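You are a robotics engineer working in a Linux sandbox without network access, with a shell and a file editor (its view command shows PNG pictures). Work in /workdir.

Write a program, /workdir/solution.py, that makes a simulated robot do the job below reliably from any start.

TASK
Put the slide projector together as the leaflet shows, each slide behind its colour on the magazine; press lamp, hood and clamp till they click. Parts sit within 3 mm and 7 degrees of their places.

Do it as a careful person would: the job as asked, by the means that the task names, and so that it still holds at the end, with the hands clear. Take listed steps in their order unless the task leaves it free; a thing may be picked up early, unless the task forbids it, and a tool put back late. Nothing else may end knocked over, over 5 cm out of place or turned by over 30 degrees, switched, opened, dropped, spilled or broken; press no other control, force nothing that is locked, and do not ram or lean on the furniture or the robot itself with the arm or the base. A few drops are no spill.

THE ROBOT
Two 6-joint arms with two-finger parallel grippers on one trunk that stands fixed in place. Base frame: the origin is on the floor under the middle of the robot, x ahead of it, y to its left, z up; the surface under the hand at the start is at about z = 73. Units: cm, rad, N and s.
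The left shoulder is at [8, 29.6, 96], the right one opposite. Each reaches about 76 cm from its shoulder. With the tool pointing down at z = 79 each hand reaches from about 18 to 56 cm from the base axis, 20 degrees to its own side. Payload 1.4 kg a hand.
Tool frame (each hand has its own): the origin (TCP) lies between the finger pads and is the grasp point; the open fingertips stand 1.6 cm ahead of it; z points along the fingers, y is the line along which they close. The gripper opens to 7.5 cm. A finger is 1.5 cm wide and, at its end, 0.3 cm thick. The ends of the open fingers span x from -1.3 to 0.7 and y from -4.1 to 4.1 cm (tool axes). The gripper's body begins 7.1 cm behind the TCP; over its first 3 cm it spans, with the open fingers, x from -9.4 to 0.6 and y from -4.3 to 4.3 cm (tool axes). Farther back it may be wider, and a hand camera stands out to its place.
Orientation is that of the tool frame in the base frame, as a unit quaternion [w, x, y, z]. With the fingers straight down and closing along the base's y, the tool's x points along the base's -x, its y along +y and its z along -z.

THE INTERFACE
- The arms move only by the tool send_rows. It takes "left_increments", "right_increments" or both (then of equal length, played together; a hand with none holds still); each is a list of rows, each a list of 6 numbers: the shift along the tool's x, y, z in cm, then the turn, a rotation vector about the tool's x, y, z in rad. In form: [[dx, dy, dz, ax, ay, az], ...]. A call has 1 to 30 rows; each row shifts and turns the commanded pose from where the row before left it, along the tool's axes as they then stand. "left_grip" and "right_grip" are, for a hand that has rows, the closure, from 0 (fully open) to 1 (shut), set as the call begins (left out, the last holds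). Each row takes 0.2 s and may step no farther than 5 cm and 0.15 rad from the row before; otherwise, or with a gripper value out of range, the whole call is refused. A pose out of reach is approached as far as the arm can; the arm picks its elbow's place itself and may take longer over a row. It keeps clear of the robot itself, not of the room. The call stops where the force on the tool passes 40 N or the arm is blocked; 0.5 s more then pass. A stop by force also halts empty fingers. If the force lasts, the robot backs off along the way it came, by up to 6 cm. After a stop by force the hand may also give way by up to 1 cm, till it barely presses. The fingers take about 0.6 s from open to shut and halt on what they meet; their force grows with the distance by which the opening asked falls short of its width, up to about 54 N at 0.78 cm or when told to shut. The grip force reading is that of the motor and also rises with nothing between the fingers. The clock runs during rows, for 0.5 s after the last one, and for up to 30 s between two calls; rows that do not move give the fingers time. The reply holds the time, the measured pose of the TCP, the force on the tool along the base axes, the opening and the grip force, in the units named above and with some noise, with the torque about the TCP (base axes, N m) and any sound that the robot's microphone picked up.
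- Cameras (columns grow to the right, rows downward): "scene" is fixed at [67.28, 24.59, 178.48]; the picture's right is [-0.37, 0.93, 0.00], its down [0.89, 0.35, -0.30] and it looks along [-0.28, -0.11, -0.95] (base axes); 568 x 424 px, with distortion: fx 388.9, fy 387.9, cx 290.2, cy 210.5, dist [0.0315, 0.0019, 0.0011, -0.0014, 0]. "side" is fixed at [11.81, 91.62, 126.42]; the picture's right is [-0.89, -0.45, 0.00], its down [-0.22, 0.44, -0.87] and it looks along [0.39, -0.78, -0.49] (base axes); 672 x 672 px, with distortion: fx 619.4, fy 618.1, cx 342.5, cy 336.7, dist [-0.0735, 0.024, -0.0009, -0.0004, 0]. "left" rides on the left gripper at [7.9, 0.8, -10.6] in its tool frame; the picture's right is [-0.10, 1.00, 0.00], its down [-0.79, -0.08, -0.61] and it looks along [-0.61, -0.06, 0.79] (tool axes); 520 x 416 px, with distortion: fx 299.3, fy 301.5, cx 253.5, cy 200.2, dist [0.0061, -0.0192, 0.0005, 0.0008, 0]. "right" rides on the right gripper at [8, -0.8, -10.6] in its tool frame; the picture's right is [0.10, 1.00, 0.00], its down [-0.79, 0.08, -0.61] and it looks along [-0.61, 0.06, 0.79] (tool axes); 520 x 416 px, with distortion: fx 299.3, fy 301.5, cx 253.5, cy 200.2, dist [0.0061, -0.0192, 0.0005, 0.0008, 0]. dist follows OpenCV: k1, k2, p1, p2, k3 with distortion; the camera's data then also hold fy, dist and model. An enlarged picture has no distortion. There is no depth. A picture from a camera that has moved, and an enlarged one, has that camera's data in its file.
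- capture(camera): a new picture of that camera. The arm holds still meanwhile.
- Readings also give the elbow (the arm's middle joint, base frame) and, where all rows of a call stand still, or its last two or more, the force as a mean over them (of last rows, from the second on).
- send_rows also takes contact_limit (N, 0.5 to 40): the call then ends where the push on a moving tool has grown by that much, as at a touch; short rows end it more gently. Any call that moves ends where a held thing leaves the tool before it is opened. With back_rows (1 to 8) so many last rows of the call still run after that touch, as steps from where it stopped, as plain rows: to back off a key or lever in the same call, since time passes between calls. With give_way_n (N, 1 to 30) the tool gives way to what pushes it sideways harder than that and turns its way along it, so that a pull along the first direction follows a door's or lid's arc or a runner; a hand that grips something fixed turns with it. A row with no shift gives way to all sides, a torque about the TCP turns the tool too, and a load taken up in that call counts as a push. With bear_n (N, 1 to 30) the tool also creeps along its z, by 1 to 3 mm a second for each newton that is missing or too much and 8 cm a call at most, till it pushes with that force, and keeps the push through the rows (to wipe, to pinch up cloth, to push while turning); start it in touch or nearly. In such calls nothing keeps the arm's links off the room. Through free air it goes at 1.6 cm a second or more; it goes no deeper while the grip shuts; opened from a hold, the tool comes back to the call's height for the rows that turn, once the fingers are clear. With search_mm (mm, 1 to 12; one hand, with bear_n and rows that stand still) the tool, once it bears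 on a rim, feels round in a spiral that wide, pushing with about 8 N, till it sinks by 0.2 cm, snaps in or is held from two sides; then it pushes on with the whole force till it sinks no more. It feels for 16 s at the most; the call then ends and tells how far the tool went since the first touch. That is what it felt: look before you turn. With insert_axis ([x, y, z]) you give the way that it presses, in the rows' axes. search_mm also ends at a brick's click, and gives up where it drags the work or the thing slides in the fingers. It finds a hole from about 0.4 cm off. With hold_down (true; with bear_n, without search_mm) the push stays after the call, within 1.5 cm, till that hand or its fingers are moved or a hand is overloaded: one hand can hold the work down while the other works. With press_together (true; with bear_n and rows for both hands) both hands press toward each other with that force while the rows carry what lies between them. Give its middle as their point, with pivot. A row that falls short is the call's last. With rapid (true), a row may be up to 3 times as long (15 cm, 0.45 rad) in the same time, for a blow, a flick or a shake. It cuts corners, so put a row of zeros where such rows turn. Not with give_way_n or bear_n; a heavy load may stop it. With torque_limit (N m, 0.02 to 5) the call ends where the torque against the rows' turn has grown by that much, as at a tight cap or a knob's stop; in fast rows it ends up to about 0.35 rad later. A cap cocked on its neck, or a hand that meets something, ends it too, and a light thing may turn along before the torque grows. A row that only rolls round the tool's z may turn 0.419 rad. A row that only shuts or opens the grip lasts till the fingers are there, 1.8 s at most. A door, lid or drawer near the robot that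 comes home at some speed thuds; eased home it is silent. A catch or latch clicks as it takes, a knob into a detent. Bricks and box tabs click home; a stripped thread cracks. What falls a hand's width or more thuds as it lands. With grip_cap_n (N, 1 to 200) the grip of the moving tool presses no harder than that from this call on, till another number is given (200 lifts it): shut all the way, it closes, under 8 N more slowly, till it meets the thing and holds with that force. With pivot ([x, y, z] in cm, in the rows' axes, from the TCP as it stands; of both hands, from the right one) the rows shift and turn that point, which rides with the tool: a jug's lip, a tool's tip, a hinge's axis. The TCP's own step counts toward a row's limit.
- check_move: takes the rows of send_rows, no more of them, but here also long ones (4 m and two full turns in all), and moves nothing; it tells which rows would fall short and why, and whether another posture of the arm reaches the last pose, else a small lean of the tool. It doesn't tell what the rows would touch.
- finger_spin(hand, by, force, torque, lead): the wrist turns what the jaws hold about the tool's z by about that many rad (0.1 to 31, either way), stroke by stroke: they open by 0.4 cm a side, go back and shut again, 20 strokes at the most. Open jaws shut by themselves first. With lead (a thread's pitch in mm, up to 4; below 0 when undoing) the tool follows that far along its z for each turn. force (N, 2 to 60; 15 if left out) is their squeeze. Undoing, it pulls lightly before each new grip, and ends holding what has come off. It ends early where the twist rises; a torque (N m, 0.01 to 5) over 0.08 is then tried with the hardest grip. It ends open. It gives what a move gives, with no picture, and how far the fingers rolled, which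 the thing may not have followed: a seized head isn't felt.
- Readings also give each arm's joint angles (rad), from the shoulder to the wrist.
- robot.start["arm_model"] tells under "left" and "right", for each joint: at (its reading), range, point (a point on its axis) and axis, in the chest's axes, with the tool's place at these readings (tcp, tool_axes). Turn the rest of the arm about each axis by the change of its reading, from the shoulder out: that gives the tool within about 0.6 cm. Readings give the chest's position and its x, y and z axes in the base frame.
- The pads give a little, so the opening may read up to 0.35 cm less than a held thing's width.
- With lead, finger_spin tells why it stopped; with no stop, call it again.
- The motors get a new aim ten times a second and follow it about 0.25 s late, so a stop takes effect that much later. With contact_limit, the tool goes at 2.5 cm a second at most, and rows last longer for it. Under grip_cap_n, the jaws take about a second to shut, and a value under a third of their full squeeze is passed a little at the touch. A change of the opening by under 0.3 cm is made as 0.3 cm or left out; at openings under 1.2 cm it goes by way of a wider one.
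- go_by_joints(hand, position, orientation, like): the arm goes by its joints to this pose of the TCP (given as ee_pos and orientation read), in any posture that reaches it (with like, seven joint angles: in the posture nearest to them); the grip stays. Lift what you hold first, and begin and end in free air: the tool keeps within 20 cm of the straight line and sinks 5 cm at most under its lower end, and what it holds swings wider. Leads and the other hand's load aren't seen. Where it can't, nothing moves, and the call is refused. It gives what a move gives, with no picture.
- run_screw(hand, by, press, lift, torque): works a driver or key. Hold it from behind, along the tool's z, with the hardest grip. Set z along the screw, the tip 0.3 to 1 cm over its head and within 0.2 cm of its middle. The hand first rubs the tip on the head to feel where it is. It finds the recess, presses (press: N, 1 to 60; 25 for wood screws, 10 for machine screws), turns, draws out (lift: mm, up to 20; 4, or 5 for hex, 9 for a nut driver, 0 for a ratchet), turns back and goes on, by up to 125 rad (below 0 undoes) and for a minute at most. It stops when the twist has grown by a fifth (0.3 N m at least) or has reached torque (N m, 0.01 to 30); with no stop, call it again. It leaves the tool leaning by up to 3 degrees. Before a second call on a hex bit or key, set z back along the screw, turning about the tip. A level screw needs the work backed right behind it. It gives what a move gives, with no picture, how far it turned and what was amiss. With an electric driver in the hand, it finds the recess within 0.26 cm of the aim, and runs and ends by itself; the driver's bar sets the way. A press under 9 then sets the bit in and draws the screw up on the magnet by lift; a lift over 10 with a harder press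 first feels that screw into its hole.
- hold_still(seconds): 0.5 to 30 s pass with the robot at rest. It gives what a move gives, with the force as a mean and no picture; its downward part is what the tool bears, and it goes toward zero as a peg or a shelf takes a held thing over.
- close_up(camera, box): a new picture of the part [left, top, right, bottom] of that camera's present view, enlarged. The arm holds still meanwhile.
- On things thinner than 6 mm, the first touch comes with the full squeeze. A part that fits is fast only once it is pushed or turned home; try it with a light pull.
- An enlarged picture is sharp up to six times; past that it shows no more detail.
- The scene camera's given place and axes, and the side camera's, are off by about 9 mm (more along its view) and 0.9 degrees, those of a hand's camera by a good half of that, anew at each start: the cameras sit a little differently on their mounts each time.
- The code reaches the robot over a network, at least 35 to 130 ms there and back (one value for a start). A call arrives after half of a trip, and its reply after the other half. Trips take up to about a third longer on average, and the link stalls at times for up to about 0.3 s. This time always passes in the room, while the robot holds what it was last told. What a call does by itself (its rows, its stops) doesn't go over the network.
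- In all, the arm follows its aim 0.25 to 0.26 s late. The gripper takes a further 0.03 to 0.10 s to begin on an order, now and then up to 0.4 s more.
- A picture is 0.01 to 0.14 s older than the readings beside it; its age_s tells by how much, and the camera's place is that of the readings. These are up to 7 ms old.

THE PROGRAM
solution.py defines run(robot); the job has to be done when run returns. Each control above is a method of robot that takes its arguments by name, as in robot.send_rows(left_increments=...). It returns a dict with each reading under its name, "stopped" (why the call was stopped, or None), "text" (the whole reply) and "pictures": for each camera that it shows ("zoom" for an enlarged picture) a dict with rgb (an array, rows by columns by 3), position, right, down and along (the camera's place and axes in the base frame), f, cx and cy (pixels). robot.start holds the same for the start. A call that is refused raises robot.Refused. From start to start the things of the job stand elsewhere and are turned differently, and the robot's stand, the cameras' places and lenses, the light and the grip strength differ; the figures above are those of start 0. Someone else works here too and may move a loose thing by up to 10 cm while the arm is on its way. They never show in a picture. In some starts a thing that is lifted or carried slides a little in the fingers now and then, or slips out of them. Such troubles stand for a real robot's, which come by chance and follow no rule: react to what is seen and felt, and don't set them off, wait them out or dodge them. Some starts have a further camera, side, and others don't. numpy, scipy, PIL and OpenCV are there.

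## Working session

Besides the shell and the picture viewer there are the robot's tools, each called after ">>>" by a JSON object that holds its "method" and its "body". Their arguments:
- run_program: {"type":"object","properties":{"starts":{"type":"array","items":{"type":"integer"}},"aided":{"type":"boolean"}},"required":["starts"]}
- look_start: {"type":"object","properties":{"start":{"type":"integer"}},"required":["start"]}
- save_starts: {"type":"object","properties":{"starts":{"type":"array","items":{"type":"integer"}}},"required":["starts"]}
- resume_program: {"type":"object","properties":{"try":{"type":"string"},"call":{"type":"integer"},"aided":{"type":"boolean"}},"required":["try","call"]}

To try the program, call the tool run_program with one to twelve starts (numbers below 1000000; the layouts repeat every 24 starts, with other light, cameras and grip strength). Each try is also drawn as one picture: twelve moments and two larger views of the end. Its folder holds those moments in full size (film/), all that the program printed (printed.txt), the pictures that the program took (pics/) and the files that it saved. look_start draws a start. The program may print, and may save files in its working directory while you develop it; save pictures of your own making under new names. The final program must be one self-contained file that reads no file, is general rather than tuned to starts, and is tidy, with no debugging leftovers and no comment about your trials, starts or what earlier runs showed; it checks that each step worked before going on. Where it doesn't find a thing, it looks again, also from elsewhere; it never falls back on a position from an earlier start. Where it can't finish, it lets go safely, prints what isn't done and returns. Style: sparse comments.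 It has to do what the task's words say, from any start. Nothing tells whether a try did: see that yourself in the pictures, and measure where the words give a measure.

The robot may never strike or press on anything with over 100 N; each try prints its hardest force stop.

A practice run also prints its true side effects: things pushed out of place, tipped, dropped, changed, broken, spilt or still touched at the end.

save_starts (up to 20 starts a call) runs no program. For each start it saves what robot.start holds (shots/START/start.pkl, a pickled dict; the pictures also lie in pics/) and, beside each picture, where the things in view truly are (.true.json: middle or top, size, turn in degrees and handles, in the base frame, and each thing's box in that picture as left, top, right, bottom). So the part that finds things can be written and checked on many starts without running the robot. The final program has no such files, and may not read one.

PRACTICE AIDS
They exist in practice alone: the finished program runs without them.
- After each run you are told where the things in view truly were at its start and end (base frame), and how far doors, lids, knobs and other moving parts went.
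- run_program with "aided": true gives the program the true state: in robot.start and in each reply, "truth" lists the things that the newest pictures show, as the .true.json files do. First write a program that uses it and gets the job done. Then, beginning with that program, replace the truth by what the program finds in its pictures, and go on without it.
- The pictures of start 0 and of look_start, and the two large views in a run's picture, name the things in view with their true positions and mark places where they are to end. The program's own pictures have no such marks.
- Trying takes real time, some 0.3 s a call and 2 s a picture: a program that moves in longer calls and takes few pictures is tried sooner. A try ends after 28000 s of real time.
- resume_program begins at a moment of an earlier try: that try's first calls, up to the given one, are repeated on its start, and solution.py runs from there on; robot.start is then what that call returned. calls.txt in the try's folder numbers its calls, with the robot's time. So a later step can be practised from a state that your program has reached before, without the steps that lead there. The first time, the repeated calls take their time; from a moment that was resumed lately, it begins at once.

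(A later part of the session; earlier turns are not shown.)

```bash
cd /workdir && wc -l src/*.py && ls
```

```text
   242 src/act.py
    80 src/debug.py
    74 src/exp_base.py
   147 src/find.py
   237 src/job.py
   116 src/kin.py
   129 src/models.py
   148 src/models_param.py
   254 src/plan.py
   255 src/see.py
   148 src/shape.py
   317 src/world.py
  2147 total
all24.sh
ba.py
build.py
build.sh
cams.pkl
col.py
dev.py
e1.py
e2.py
e3.py
e4.py
e5.py
e6.py
e7.py
exp_head.py
fk1.py
fk2.py
layout.txt
lib.py
m_clamp.py
m_fing.py
m_parts.py
m_proj.py
m_tray.py
m_win.py
maps.py
mont.py
ov.py
parts1.pkl
pics
proj1.pkl
runs
shots
solution.py
src
start0
t1.py
t10.py
t11.py
t12.py
t13.py
t14.py
t15.py
t2.py
t3.py
t4.py
t5.py
t6.py
t7.py
t8.py
t9.py
v
```

View /workdir/v/a.png

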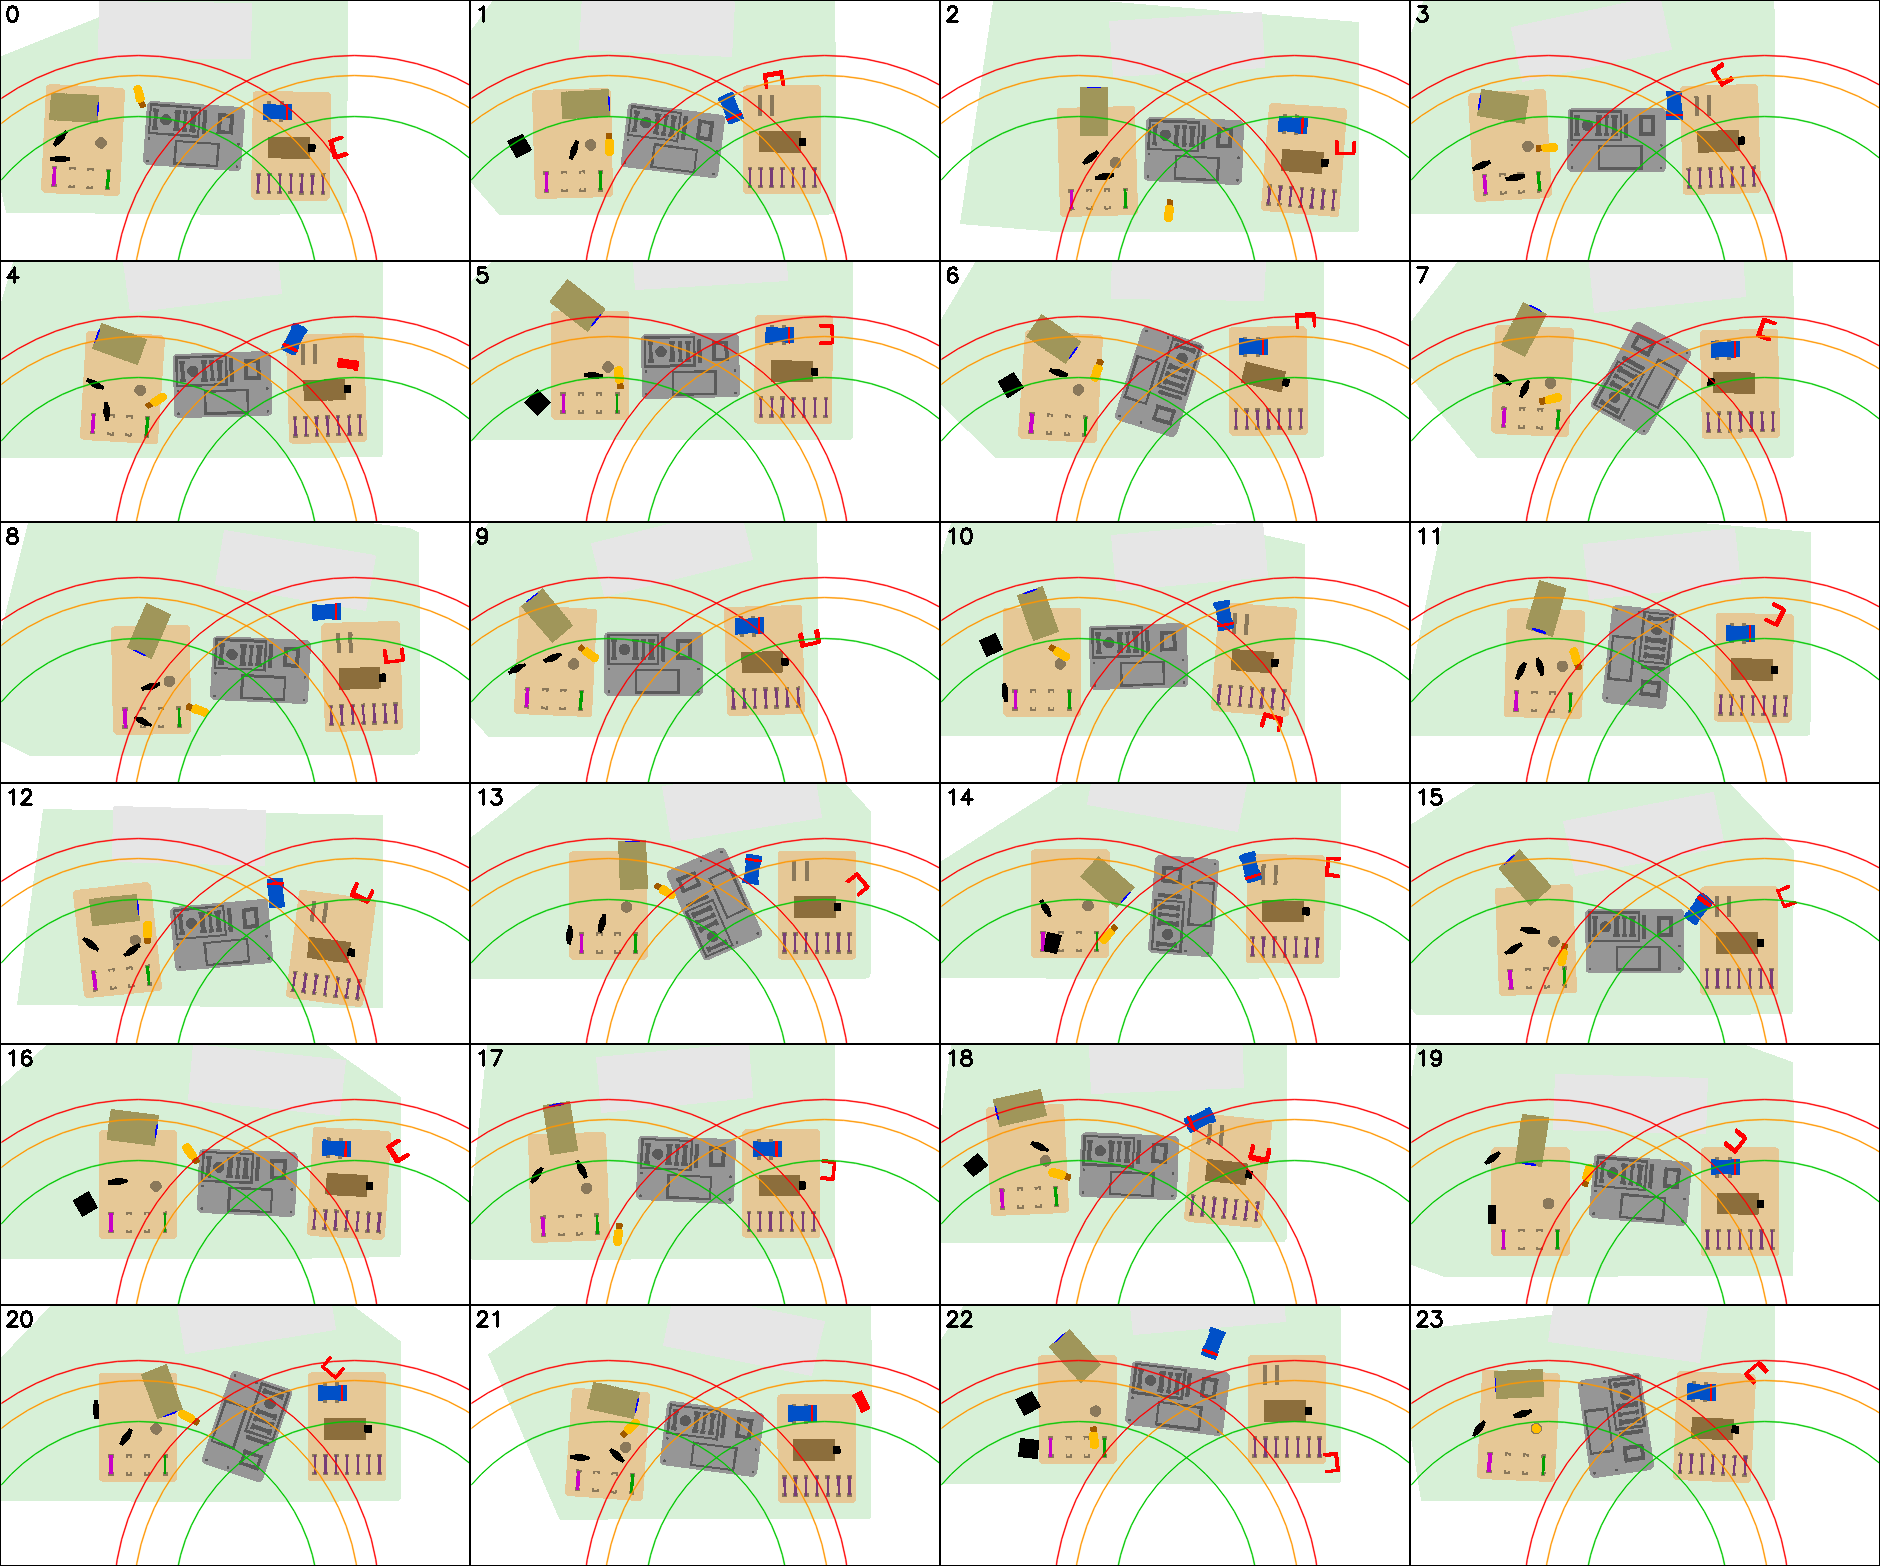

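```bash
cd /workdir && cat src/kin.py src/shape.py src/models.py
```

```text
from functools import lru_cache

import numpy as np
from scipy.spatial.transform import Rotation as Rot

EX, EY, EZ = np.eye(3)
TOP = 73.0


def unit(v):
    v = np.asarray(v, float)
    return v / np.linalg.norm(v, axis=-1, keepdims=True)


def rot(axis, angle=1.0):
    return Rot.from_rotvec(np.asarray(axis, float) * angle).as_matrix()


def rotvec(R):
    return Rot.from_matrix(R[..., :3, :3]).as_rotvec()


def frame(R=np.eye(3), p=(0, 0, 0)):
    T = np.eye(4)
    T[:3, :3], T[:3, 3] = R, p
    return T


def shift(x, y=None, z=None):
    return frame(p=x if y is None else (x, y, z))


def turn(axis, angle):
    return frame(rot(axis, angle))


def inv(T):
    return frame(T[:3, :3].T, -T[:3, :3].T @ T[:3, 3])


def apply(T, P):
    return np.asarray(P, float) @ T[:3, :3].T + T[:3, 3]


def wrap(a):
    return (a + np.pi) % (2 * np.pi) - np.pi


def carry(start, end):
    """Matrix that restates a small motion (shift, turn) about the point start as one about the point end."""
    A = np.eye(6)
    A[:3, 3:] = np.cross(np.eye(3), np.subtract(end, start)).T
    return A


class Kinematics:
    """Closed-form model of one arm, with its sizes taken from the robot's own description."""

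    def __init__(self, model, chest):
        keep = [0, 1, 3, 4, 5, 6]
        self.at = np.array(model['at'])[keep]
        self.range = np.array(model['range'])[keep]
        self.point = np.array(model['point'])[keep] + chest
        self.axis = unit(np.array(model['axis'])[keep])
        R = Rot.from_matrix(np.array(model['tool_axes']).T).as_matrix()
        self.tool = frame(R, np.array(model['tcp']) + chest)
        P, A = self.point, self.axis
        self.base = np.array([P[0, 0], P[0, 1], P[1, 2]])
        out = np.cross(A[1], EZ)
        self.azimuth = np.arctan2(out[1], out[0])
        self.spin = np.sign(A[0, 2])
        self.r0 = (P[1] - self.base) @ out
        upper, fore = P[2] - P[1], P[3] - P[2]
        self.l1, self.l2 = np.hypot(upper @ out, upper[2]), np.hypot(fore @ out, fore[2])
        link = np.cross(A[4], A[3])
        link *= np.sign(link @ R[:, 2])
        self.l3 = (P[4] - P[3]) @ link
        self.wrist = apply(inv(self.tool), P[3] + self.l3 * link)
        self.zero = np.zeros(6)
        self.sign = np.array([self.spin, 1, 1, 1, np.sign(A[4] @ np.cross(link, A[1])), np.sign(A[5] @ R[:, 2])])
        self.zero = self.at - self._angles(self.tool[None])[0][0]

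    def _angles(self, T):
        R, W = T[:, :3, :3], T[:, :3, 3] + T[:, :3, :3] @ self.wrist - self.base
        az = np.arctan2(W[:, 1], W[:, 0])
        out = np.stack([np.cos(az), np.sin(az), 0 * az], 1)
        side = np.cross(EZ, out)
        z = R[:, :, 2]
        pitch = np.arctan2((z * out).sum(1), z[:, 2]) % (2 * np.pi)
        lean = np.arcsin(np.clip((z * side).sum(1), -1, 1))
        ahead = np.cos(pitch)[:, None] * out - np.sin(pitch)[:, None] * EZ
        roll = np.arctan2((np.cross(ahead, R[:, :, 0]) * z).sum(1), (ahead * R[:, :, 0]).sum(1))
        r = np.hypot(W[:, 0], W[:, 1]) - self.r0 - self.l3 * np.sin(pitch)
        h = W[:, 2] - self.l3 * np.cos(pitch)
        d = np.hypot(r, h)
        bend = np.arccos(np.clip((d * d - self.l1 ** 2 - self.l2 ** 2) / (2 * self.l1 * self.l2), -1, 1))
        first = np.arctan2(r, h) - np.arctan2(self.l2 * np.sin(bend), self.l1 + self.l2 * np.cos(bend))
        q = np.stack([az, first, bend, pitch - first - bend, lean, roll], 1) * self.sign + self.zero
        return q, self.l1 + self.l2 - d

    def solve(self, T):
        """Joint angles of poses, the reach left over (cm) and the distance from the nearest joint stop (rad)."""
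        q, spare = self._angles(T.reshape(-1, 4, 4))
        free = np.minimum(q - self.range[:, 0], self.range[:, 1] - q).min(1)
        return (q, spare, free) if T.ndim == 3 else (q[0], spare[0], free[0])

    def chain(self, q):
        T, out = np.eye(4), []
        for a, p, d in zip(self.axis, self.point, np.asarray(q) - self.at):
            R = rot(a, d)
            T = T @ frame(R, p - R @ p)
            out.append(T)
        return out

    def forward(self, q):
        return self.chain(q)[-1] @ self.tool


NEAR = 2.5


class Solid:
    """A convex body lofted through rings of points. Edges: 'all', 'outline' (rounded bodies) or 'none'."""

    def __init__(self, rings, paint, edges='all'):
        V = np.array(rings, float)
        m, n = V.shape[:2]
        N = np.roll(V, -1, 1)
        normals = np.concatenate([np.cross(N[1:] - V[:-1], V[1:] - N[:-1]).reshape(-1, 3), np.cross(V[[0, -1]], N[[0, -1]]).sum(1)])
        points = np.concatenate([V[:-1].reshape(-1, 3), V[[0, -1], 0]])
        self.points = V.reshape(-1, 3)
        normals = unit(normals)
        normals *= np.sign(((points - self.points.mean(0)) * normals).sum(1))[:, None]
        self.normals, self.offsets = normals, (normals @ self.points.T).max(1)
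        side = np.arange((m - 1) * n).reshape(m - 1, n)
        faces = np.vstack([np.full(n, side.size), side, np.full(n, side.size + 1)])
        self.a = np.concatenate([self.points, V[:-1].reshape(-1, 3)])
        self.b = np.concatenate([N.reshape(-1, 3), V[1:].reshape(-1, 3)])
        self.n1 = normals[np.concatenate([faces[:-1].ravel(), side.ravel()])]
        self.n2 = normals[np.concatenate([faces[1:].ravel(), np.roll(side, 1, 1).ravel()])]
        self.crease = ((self.n1 * self.n2).sum(1) < 0.88) & (edges == 'all')
        self.paint, self.drawn = paint, edges != 'none'
        self.slanted = (np.abs(normals).max(1) < 0.99).any() and np.ptp(self.points, axis=0).min() > 0.5 and n in (3, 24)


def lift(outline, z, axis=2):
    ring = np.column_stack([outline, np.full(len(outline), z)])
    return ring[:, [[2, 0, 1], [0, 2, 1], [0, 1, 2]][axis]]


def rectangle(x0, x1, y0, y1, radius=0.0, steps=4):
    (x0, x1), (y0, y1) = sorted((x0, x1)), sorted((y0, y1))
    if not radius:
        return np.array([[x1, y1], [x0, y1], [x0, y0], [x1, y0]])
    a = np.linspace(0, np.pi / 2, steps)
    corners = rectangle(x0 + radius, x1 - radius, y0 + radius, y1 - radius)
    return np.vstack([c + radius * np.column_stack([np.cos(a + k * np.pi / 2), np.sin(a + k * np.pi / 2)]) for k, c in enumerate(corners)])


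def circle(radius, centre=(0, 0), n=24):
    a = np.arange(n) * 2 * np.pi / n
    return radius * np.column_stack([np.cos(a), np.sin(a)]) + centre


def prism(outline, lo, hi, paint, axis=2, edges='all'):
    return Solid([lift(outline, lo, axis), lift(outline, hi, axis)], paint, edges)


def box(x0, x1, y0, y1, z0, z1, paint, edges='all'):
    return prism(rectangle(x0, x1, y0, y1), z0, z1, paint, 2, edges)


def bevelled(x0, x1, y0, y1, z0, z1, depth, cuts, paint):
    """A box whose end at z1 is drawn in by cuts = (at x0, at x1, at y0, at y1) over the last depth."""
    sx, sy, sz = np.sign([x1 - x0, y1 - y0, z1 - z0])
    foot, top = rectangle(x0, x1, y0, y1), rectangle(x0 + sx * cuts[0], x1 - sx * cuts[1], y0 + sy * cuts[2], y1 - sy * cuts[3])
    return Solid([lift(foot, z0), lift(foot, z1 - sz * depth), lift(top, z1)], paint)


def rounded(x0, x1, y0, y1, z0, z1, corner, fillet, paint, foot=True, steps=3):
    a = np.linspace(0, np.pi / 2, 3)
    levels = [(z0 + fillet * (1 - np.cos(t)), fillet * (1 - np.sin(t))) for t in a] if foot else [(z0, 0)]
    levels += [(z1 - fillet * (1 - np.sin(t)), fillet * (1 - np.cos(t))) for t in a]
    return Solid([lift(rectangle(x0 + d, x1 - d, y0 + d, y1 - d, max(corner - d, 0.02), steps), z) for z, d in levels], paint, 'outline')


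def lathe(profile, paint, axis=2, centre=(0, 0), edges='all'):
    return Solid([lift(circle(r, centre), z, axis) for z, r in profile], paint, edges)


class Model:
    def __init__(self, solids):
        self.solids = solids
        drawn = [(k, s) for k, s in enumerate(solids) if s.drawn] or [(0, solids[0])]
        for name in ('a', 'b', 'n1', 'n2', 'crease'):
            setattr(self, name, np.concatenate([getattr(s, name) for _, s in drawn]))
        self.owner = np.concatenate([np.full(len(s.a), k) for k, s in drawn])
        self.low = np.array([s.points.min(0) for s in solids])
        self.high = np.array([s.points.max(0) for s in solids])
        self.points = np.concatenate([s.points for s in solids])
        self.centre = (self.low.min(0) + self.high.max(0)) / 2
        self.radius = np.linalg.norm(self.points - self.centre, axis=1).max()
        size = self.high - self.low
        area = np.bincount([PAINTS[s.paint] for s in solids], (size * np.roll(size, 1, 1)).sum(1))
        self.shares = {k: a / area.sum() for k, a in enumerate(area) if a and k > PAINTS['glass']}
        self.field = None

    def distance(self, P):
        """Distance of points from the body, up to NEAR, read from a grid that is made at first use."""
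        cell, corner = max(0.06, self.radius / 170), self.low.min(0) - NEAR
        if self.field is None:
            self.field = np.full(((self.high.max(0) + NEAR - corner) / cell + 1).astype(int), NEAR, np.float16)
            for s, low, high in zip(self.solids, self.low, self.high):
                lo, hi = ((low - NEAR - corner) / cell + 1e-6).astype(int), ((high + NEAR - corner) / cell + 1 - 1e-6).astype(int)
                X = np.ix_(*[np.float32(c + cell * np.arange(a, b)) for c, a, b in zip(corner, lo, hi)])
                d = np.sqrt(sum(np.maximum(np.maximum(float(a) - x, x - float(b)), 0) ** 2 for x, a, b in zip(X, low, high)))
                for n, offset in zip(s.normals.tolist(), s.offsets.tolist()) if s.slanted else ():
                    d = np.maximum(d, n[0] * X[0] + n[1] * X[1] + (n[2] * X[2] - offset))
                part = self.field[lo[0]:hi[0], lo[1]:hi[1], lo[2]:hi[2]]
                part[:] = np.minimum(part, d)
        i, j, k = np.moveaxis(((P - corner) / cell + 0.5).astype(np.int32), -1, 0)
        return self.field.ravel()[np.ravel_multi_index((i, j, k), self.field.shape, mode='clip')].astype(np.float32)

    @lru_cache(None)
    def skin(self, spacing):
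        """Points along the edges and across the faces of the body."""
        out = []
        for s, low, high in zip(self.solids, self.low, self.high):
            grid = np.stack(np.meshgrid(*[np.linspace(a, b, int((b - a) / spacing) + 2) for a, b in zip(low, high)]), -1).reshape(-1, 3)
            depth = (grid @ s.normals.T - s.offsets).max(1)
            steps = np.linspace(0, 1, int((high - low).max() / spacing) + 2)[:, None, None]
            out += [grid[np.abs(depth) < 0.05], (s.a + steps * (s.b - s.a)).reshape(-1, 3)]
        out = np.concatenate(out)
        return out[np.unique(np.rint(out / (0.8 * spacing)), axis=0, return_index=True)[1]]


def cast(origin, rays, scene):
    """First hits of unit rays on a list of (model, pose) before the table: range, model, solid, paint and normal."""
    n = len(rays)
    reach, normal = np.full(n, 1e4), np.tile(EZ, (n, 1))
    which, solid, paint = np.full(n, -1), np.full(n, -1), np.where(rays[:, 2] < -0.2, PAINTS['table'], 0)
    for k, (model, T) in enumerate(scene):
        o, D = (origin - T[:3, 3]) @ T[:3, :3], rays @ T[:3, :3]
        c = model.centre - o
        near = np.flatnonzero(c @ c - (D @ c) ** 2 < model.radius ** 2)
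        if not len(near):
            continue
        slope = (1 / (D[near] + 1e-9)).astype(np.float32)
        enter, leave = -np.inf, np.inf
        for i in range(3):
            t0 = (model.low[:, i] - o[i] - 1e-3).astype(np.float32)[:, None] * slope[:, i]
            t1 = (model.high[:, i] - o[i] + 1e-3).astype(np.float32)[:, None] * slope[:, i]
            enter, leave = np.maximum(enter, np.minimum(t0, t1)), np.minimum(leave, np.maximum(t0, t1))
        inside = (enter < leave) & (leave > 0) & (enter < reach[near])
        for j in np.flatnonzero(inside.any(1)):
            s, i = model.solids[j], near[inside[j]]
            along = D[i] @ s.normals.T + 1e-12
            t = (s.offsets - s.normals @ o) / along
            front = np.where(along < 0, t, -np.inf)
            face, first = front.argmax(1), front.max(1)
            hit = (first < np.where(along > 0, t, np.inf).min(1)) & (first > 0) & (first < reach[i] - 1e-4)
            i = i[hit]
            reach[i], which[i], solid[i], paint[i], normal[i] = first[hit], k, j, PAINTS[s.paint], s.normals[face[hit]] @ T[:3, :3].T
    return reach, which, solid, paint, normal


COLOURS = {
    'unknown': (100, 100, 100), 'glass': (100, 100, 100), 'table': (62, 78, 66), 'wood': (134, 110, 75),
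    'deck': (93, 97, 97), 'dark': (47, 47, 45), 'finger': (56, 55, 52), 'china': (178, 174, 157),
    'cream': (151, 146, 125), 'beige': (129, 116, 87), 'steel': (134, 133, 123), 'brass': (133, 105, 44),
    'bulb': (141, 138, 124), 'scarlet': (133, 63, 54), 'filter': (70, 109, 74), 'paper': (194, 188, 168),
    'red': (143, 64, 53), 'orange': (174, 105, 57), 'yellow': (175, 149, 61), 'green': (70, 105, 68),
    'blue': (59, 78, 115), 'purple': (89, 64, 105), 'white': (172, 168, 154)}
PAINTS = {name: k for k, name in enumerate(COLOURS)}
LABELS = ('green', 'red', 'white', 'blue', 'yellow', 'purple', 'orange')
SIGNS = (-1, 1)
DECK, AXIS_Y, AXIS_Z, BOARD = 3.0, 4.0, 6.3, 0.8
SLOTS = {'mirror': (-11.0, 0.38), 'rear': (-5.0, 0.48), 'filter': (-2.8, 0.28), 'front': (-0.6, 0.48)}
SOCKET_X, HOOD_X, GATE_X, CRADLE_X, WELL = -8.1, -5.7, 2.6, 8.4, (1.0, -4.8)
OPTICS_HOLDERS = ((-7.5, 0.38), (-2.5, 0.48), (2.5, 0.48), (7.5, 0.28))
SLIDE_HOLDERS = tuple((3.0 * k, 0.23) for k in range(-3, 4))
HOLDER_Y, RING, LENS_REST, LENS_OFFSET = -10.5, (5.0, -0.5), (-4.55, 9.52), 0.58


def slot(x, y, half, foot, top, paint, cut):
    out = []
    for s in SIGNS:
        inner = y + s * 2.58
        out.append(bevelled(x - half - 0.26, x + half + 0.26, inner, inner + s * 0.26, foot, top, 0.2, (0, 0, cut, 0), paint))
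        out += [bevelled(x + t * half, x + t * (half + 0.26), y + s * 2.15, inner, foot, top, 0.2, (cut, 0, 0, 0), paint) for t in SIGNS]
    return out


def cradle(x, y, foot, bed, top, paint):
    out = [box(x + t * 1.28, x + t * 2.11, y - 1.96, y + 1.96, foot, bed, paint) for t in SIGNS]
    return out + [bevelled(x + t * 1.28, x + t * 2.11, y + s * 1.96, y + s * 2.71, foot, top, 0.22, (0.19, 0.19, 0.17, 0), paint)
                  for s in SIGNS for t in SIGNS]


def fence(x, y, a, b, top, paint):
    out = [bevelled(x + s * a, x + s * (a + 0.4), y - b - 0.4, y + b + 0.4, DECK, top, 0.24, (0.22, 0, 0, 0), paint) for s in SIGNS]
    return out + [bevelled(x - a, x + a, y + s * b, y + s * (b + 0.4), DECK, top, 0.24, (0, 0, 0.22, 0), paint) for s in SIGNS]


def disc(radius, level, paint, axis=2, centre=(0, 0), height=0.01):
    return lathe([(level, radius), (level + height, radius)], paint, axis, centre)


def projector_model():
    y = AXIS_Y
    out = [rounded(-13.5, 13.5, -8.8, 8.8, 0, DECK, 1.2, 0.25, 'deck', steps=6)]
    for x, half in SLOTS.values():
        out += [box(x - half, x + half, y - 2.58, y + 2.58, DECK, 3.8, 'dark'), *slot(x, y, half, DECK, 5.8, 'dark', 0.11)]
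    out += [disc(1.41, DECK, 'china', 2, (SOCKET_X, y), 1.4), disc(0.95, 4.4, 'glass', 2, (SOCKET_X, y))]
    for y0, y1, z0, z1 in ((-3.2, 3.2, DECK, 4.5), (-3.2, 3.2, 8.1, 9.6), (-3.2, -1.8, 4.5, 8.1), (1.8, 3.2, 4.5, 8.1)):
        out.append(rounded(GATE_X - 0.4, GATE_X + 0.4, y + y0, y + y1, z0, z1, 0.12, 0.12, 'dark'))
    out += cradle(CRADLE_X, y, DECK, 4.4, 6.5, 'deck')
    out += [box(CRADLE_X - 1.28, CRADLE_X + 1.28, y + s * 1.96, y + s * 2.71, DECK, 5.3, 'deck') for s in SIGNS]
    out += fence(HOOD_X, y, 6.67, 3.77, 3.6, 'deck') + fence(*WELL, 5.72, 2.9, 3.7, 'dark')
    return Model(out + [disc(0.22, DECK, 'steel', 2, (s * 12.4, v), 0.05) for s in SIGNS for v in (-7.7, -1.43)])


def magazine_model(labels=LABELS):
    a, b, inner_a, inner_b, floor = 5.66, 2.835, 5.34, 2.535, 0.375
    out = [box(-inner_a, inner_a, -inner_b, inner_b, 0, floor, 'beige')]
    for s in SIGNS:
        out.append(box(s * inner_a, s * a, -b, b, 0, 2.6, 'beige'))
        out.append(bevelled(-inner_a, inner_a, s * inner_b, s * b, 0, 2.6, 0.15, (0, 0, 0.13, 0), 'beige'))
        for k in range(8):
            x0, x1 = max(1.5 * (k - 4) + 0.2, -inner_a), min(1.5 * (k - 3) - 0.2, inner_a)
            out.append(bevelled(x0, x1, s * 1.93, s * inner_b, floor, 2.57, 0.22, (0.22 * (k > 0), 0.22 * (k < 7), 0, 0), 'beige'))
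    out.append(rounded(a - 0.2, a + 1.53, -0.98, 0.98, 1.36, 2.34, 0.15, 0.15, 'dark'))
    return Model(out + [box(1.5 * (k - 3) - 0.6, 1.5 * (k - 3) + 0.6, -b - 0.01, -b, 0.89, 2.3, c) for k, c in enumerate(labels)])


def lens_model():
    return Model([disc(2.145, -3.85, 'dark', 0, height=1.1), disc(1.91, -2.75, 'steel', 0, height=4.41),
                  disc(2.15, 1.66, 'dark', 0, height=2.19), disc(2.2, 2.46, 'scarlet', 0, height=0.29)])


def hood_model():
    vents = [box(x - 0.114, x + 0.114, s * 3.7, s * 3.71, 2.27, 5.2, 'dark') for s in SIGNS for x in -5.1 + 0.705 * np.arange(9)]
    return Model([box(-6.6, 6.6, -3.7, 3.7, 0, 6.72, 'cream'), rounded(-4.78, 2.98, -1.45, 1.45, 6.72, 8.45, 0.17, 0.17, 'dark', foot=False),
                  disc(1.9, 6.6, 'glass', 0, (0, 3.3)), *vents])


def lamp_model():
    return Model([lathe([(0, 0.68), (0.08, 0.76), (1.62, 0.76)], 'brass'),
                  lathe([(1.62, 0.79), (2.03, 1.1), (4.94, 1.1)], 'bulb', edges='outline'),
                  lathe([(4.94, 1.1), (5.25, 1.1), (5.68, 0.88), (6.0, 0.55)], 'dark', edges='outline'), disc(1.102, 4.94, 'dark')])


def clamp_model():
    legs = [bevelled(-1.23, 1.23, s * 1.99, s * 2.69, 3.13, 0, 0.3, (0.18, 0.18, 0.2, 0), 'scarlet') for s in SIGNS]
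    return Model([rounded(-1.23, 1.23, -2.65, 2.65, 3.13, 3.77, 0.14, 0.14, 'scarlet'), *legs])


def plate_model(half, paint, *windows):
    return Model([box(-half, half, -2.5, 2.5, -2.5, 2.5, paint), *windows])


def tray_model(holders):
    out = [prism(rectangle(-10.74, 10.74, -15, 15, 1.0, 6), 0, BOARD, 'wood')]
    for x, half in holders:
        out += slot(x, HOLDER_Y, half, BOARD, 2.15, 'wood', 0.01)
    if holders is OPTICS_HOLDERS:
        return Model(out + [disc(1.45, BOARD, 'wood', 2, RING, 1.3), disc(0.95, 2.1, 'glass', 2, RING)])
    return Model(out + (cradle(*LENS_REST, BOARD, 1.4, 3.3, 'wood') if holders else []))


FINGER = ((1.41, -0.51, -0.03, 0.26), (-1.09, -2.94, 0.1, 0.69), (-2.82, -4.33, 0.19, 1.36), (-4.32, -6.23, 0.27, 2.2), (-6.3, -9.4, 0.37, 2.4))


@lru_cache(64)
def finger_model(opening):
    out = [box(-9.4, 0.75, -max(opening / 2 + 2.4, 4.3), max(opening / 2 + 2.4, 4.3), -10, -6.2, 'finger', 'none'),
           lathe([(-30, 4.2), (-10, 3.6)], 'finger', 2, (-4.4, 0), 'none'), box(-1, 10.2, -2, 2, -14, -11, 'finger', 'none')]
    for s in SIGNS:
        rings = [[(x, s * (opening / 2 + y), z) for x, y in ((0.69, inner), (back, inner), (back, outer), (0.69, outer))] for z, back, inner, outer in FINGER]
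        out += [Solid(rings[k:k + 2], 'finger', 'outline' if k < 3 else 'none') for k in range(4)]
    return Model(out)


BULGE = lathe([(-0.75, 0.3), (-0.64, 1.2), (-0.4, 1.9), (0.4, 1.9), (0.64, 1.2), (0.75, 0.3)], 'glass', 0)
BEAM = Model([box(8, 16.4, -50, 50, 79, 86.5, 'unknown', 'none')])
MODELS = {
    'projector': projector_model(), 'magazine': magazine_model(), 'lens': lens_model(), 'hood': hood_model(),
    'lamp': lamp_model(), 'clamp': clamp_model(), 'condenser': plate_model(0.39, 'dark', BULGE),
    'mirror': plate_model(0.3, 'steel', disc(2.06, -0.31, 'dark', 0), disc(2.06, 0.3, 'glass', 0)),
    'filter': plate_model(0.2, 'filter', disc(2.06, -0.21, 'glass', 0, height=0.42)),
    'board': tray_model(()), 'optics tray': tray_model(OPTICS_HOLDERS), 'slide tray': tray_model(SLIDE_HOLDERS),
    'leaflet': Model([prism(np.array([[0, 0], [15.3, 0], [15.2, 26.7]]), -21.1, 21.1, 'paper', 1)]),
    **{c: plate_model(0.15, c, box(-0.16, 0.16, -1.75, 1.75, -1.16, 1.16, 'glass')) for c in LABELS}}
```

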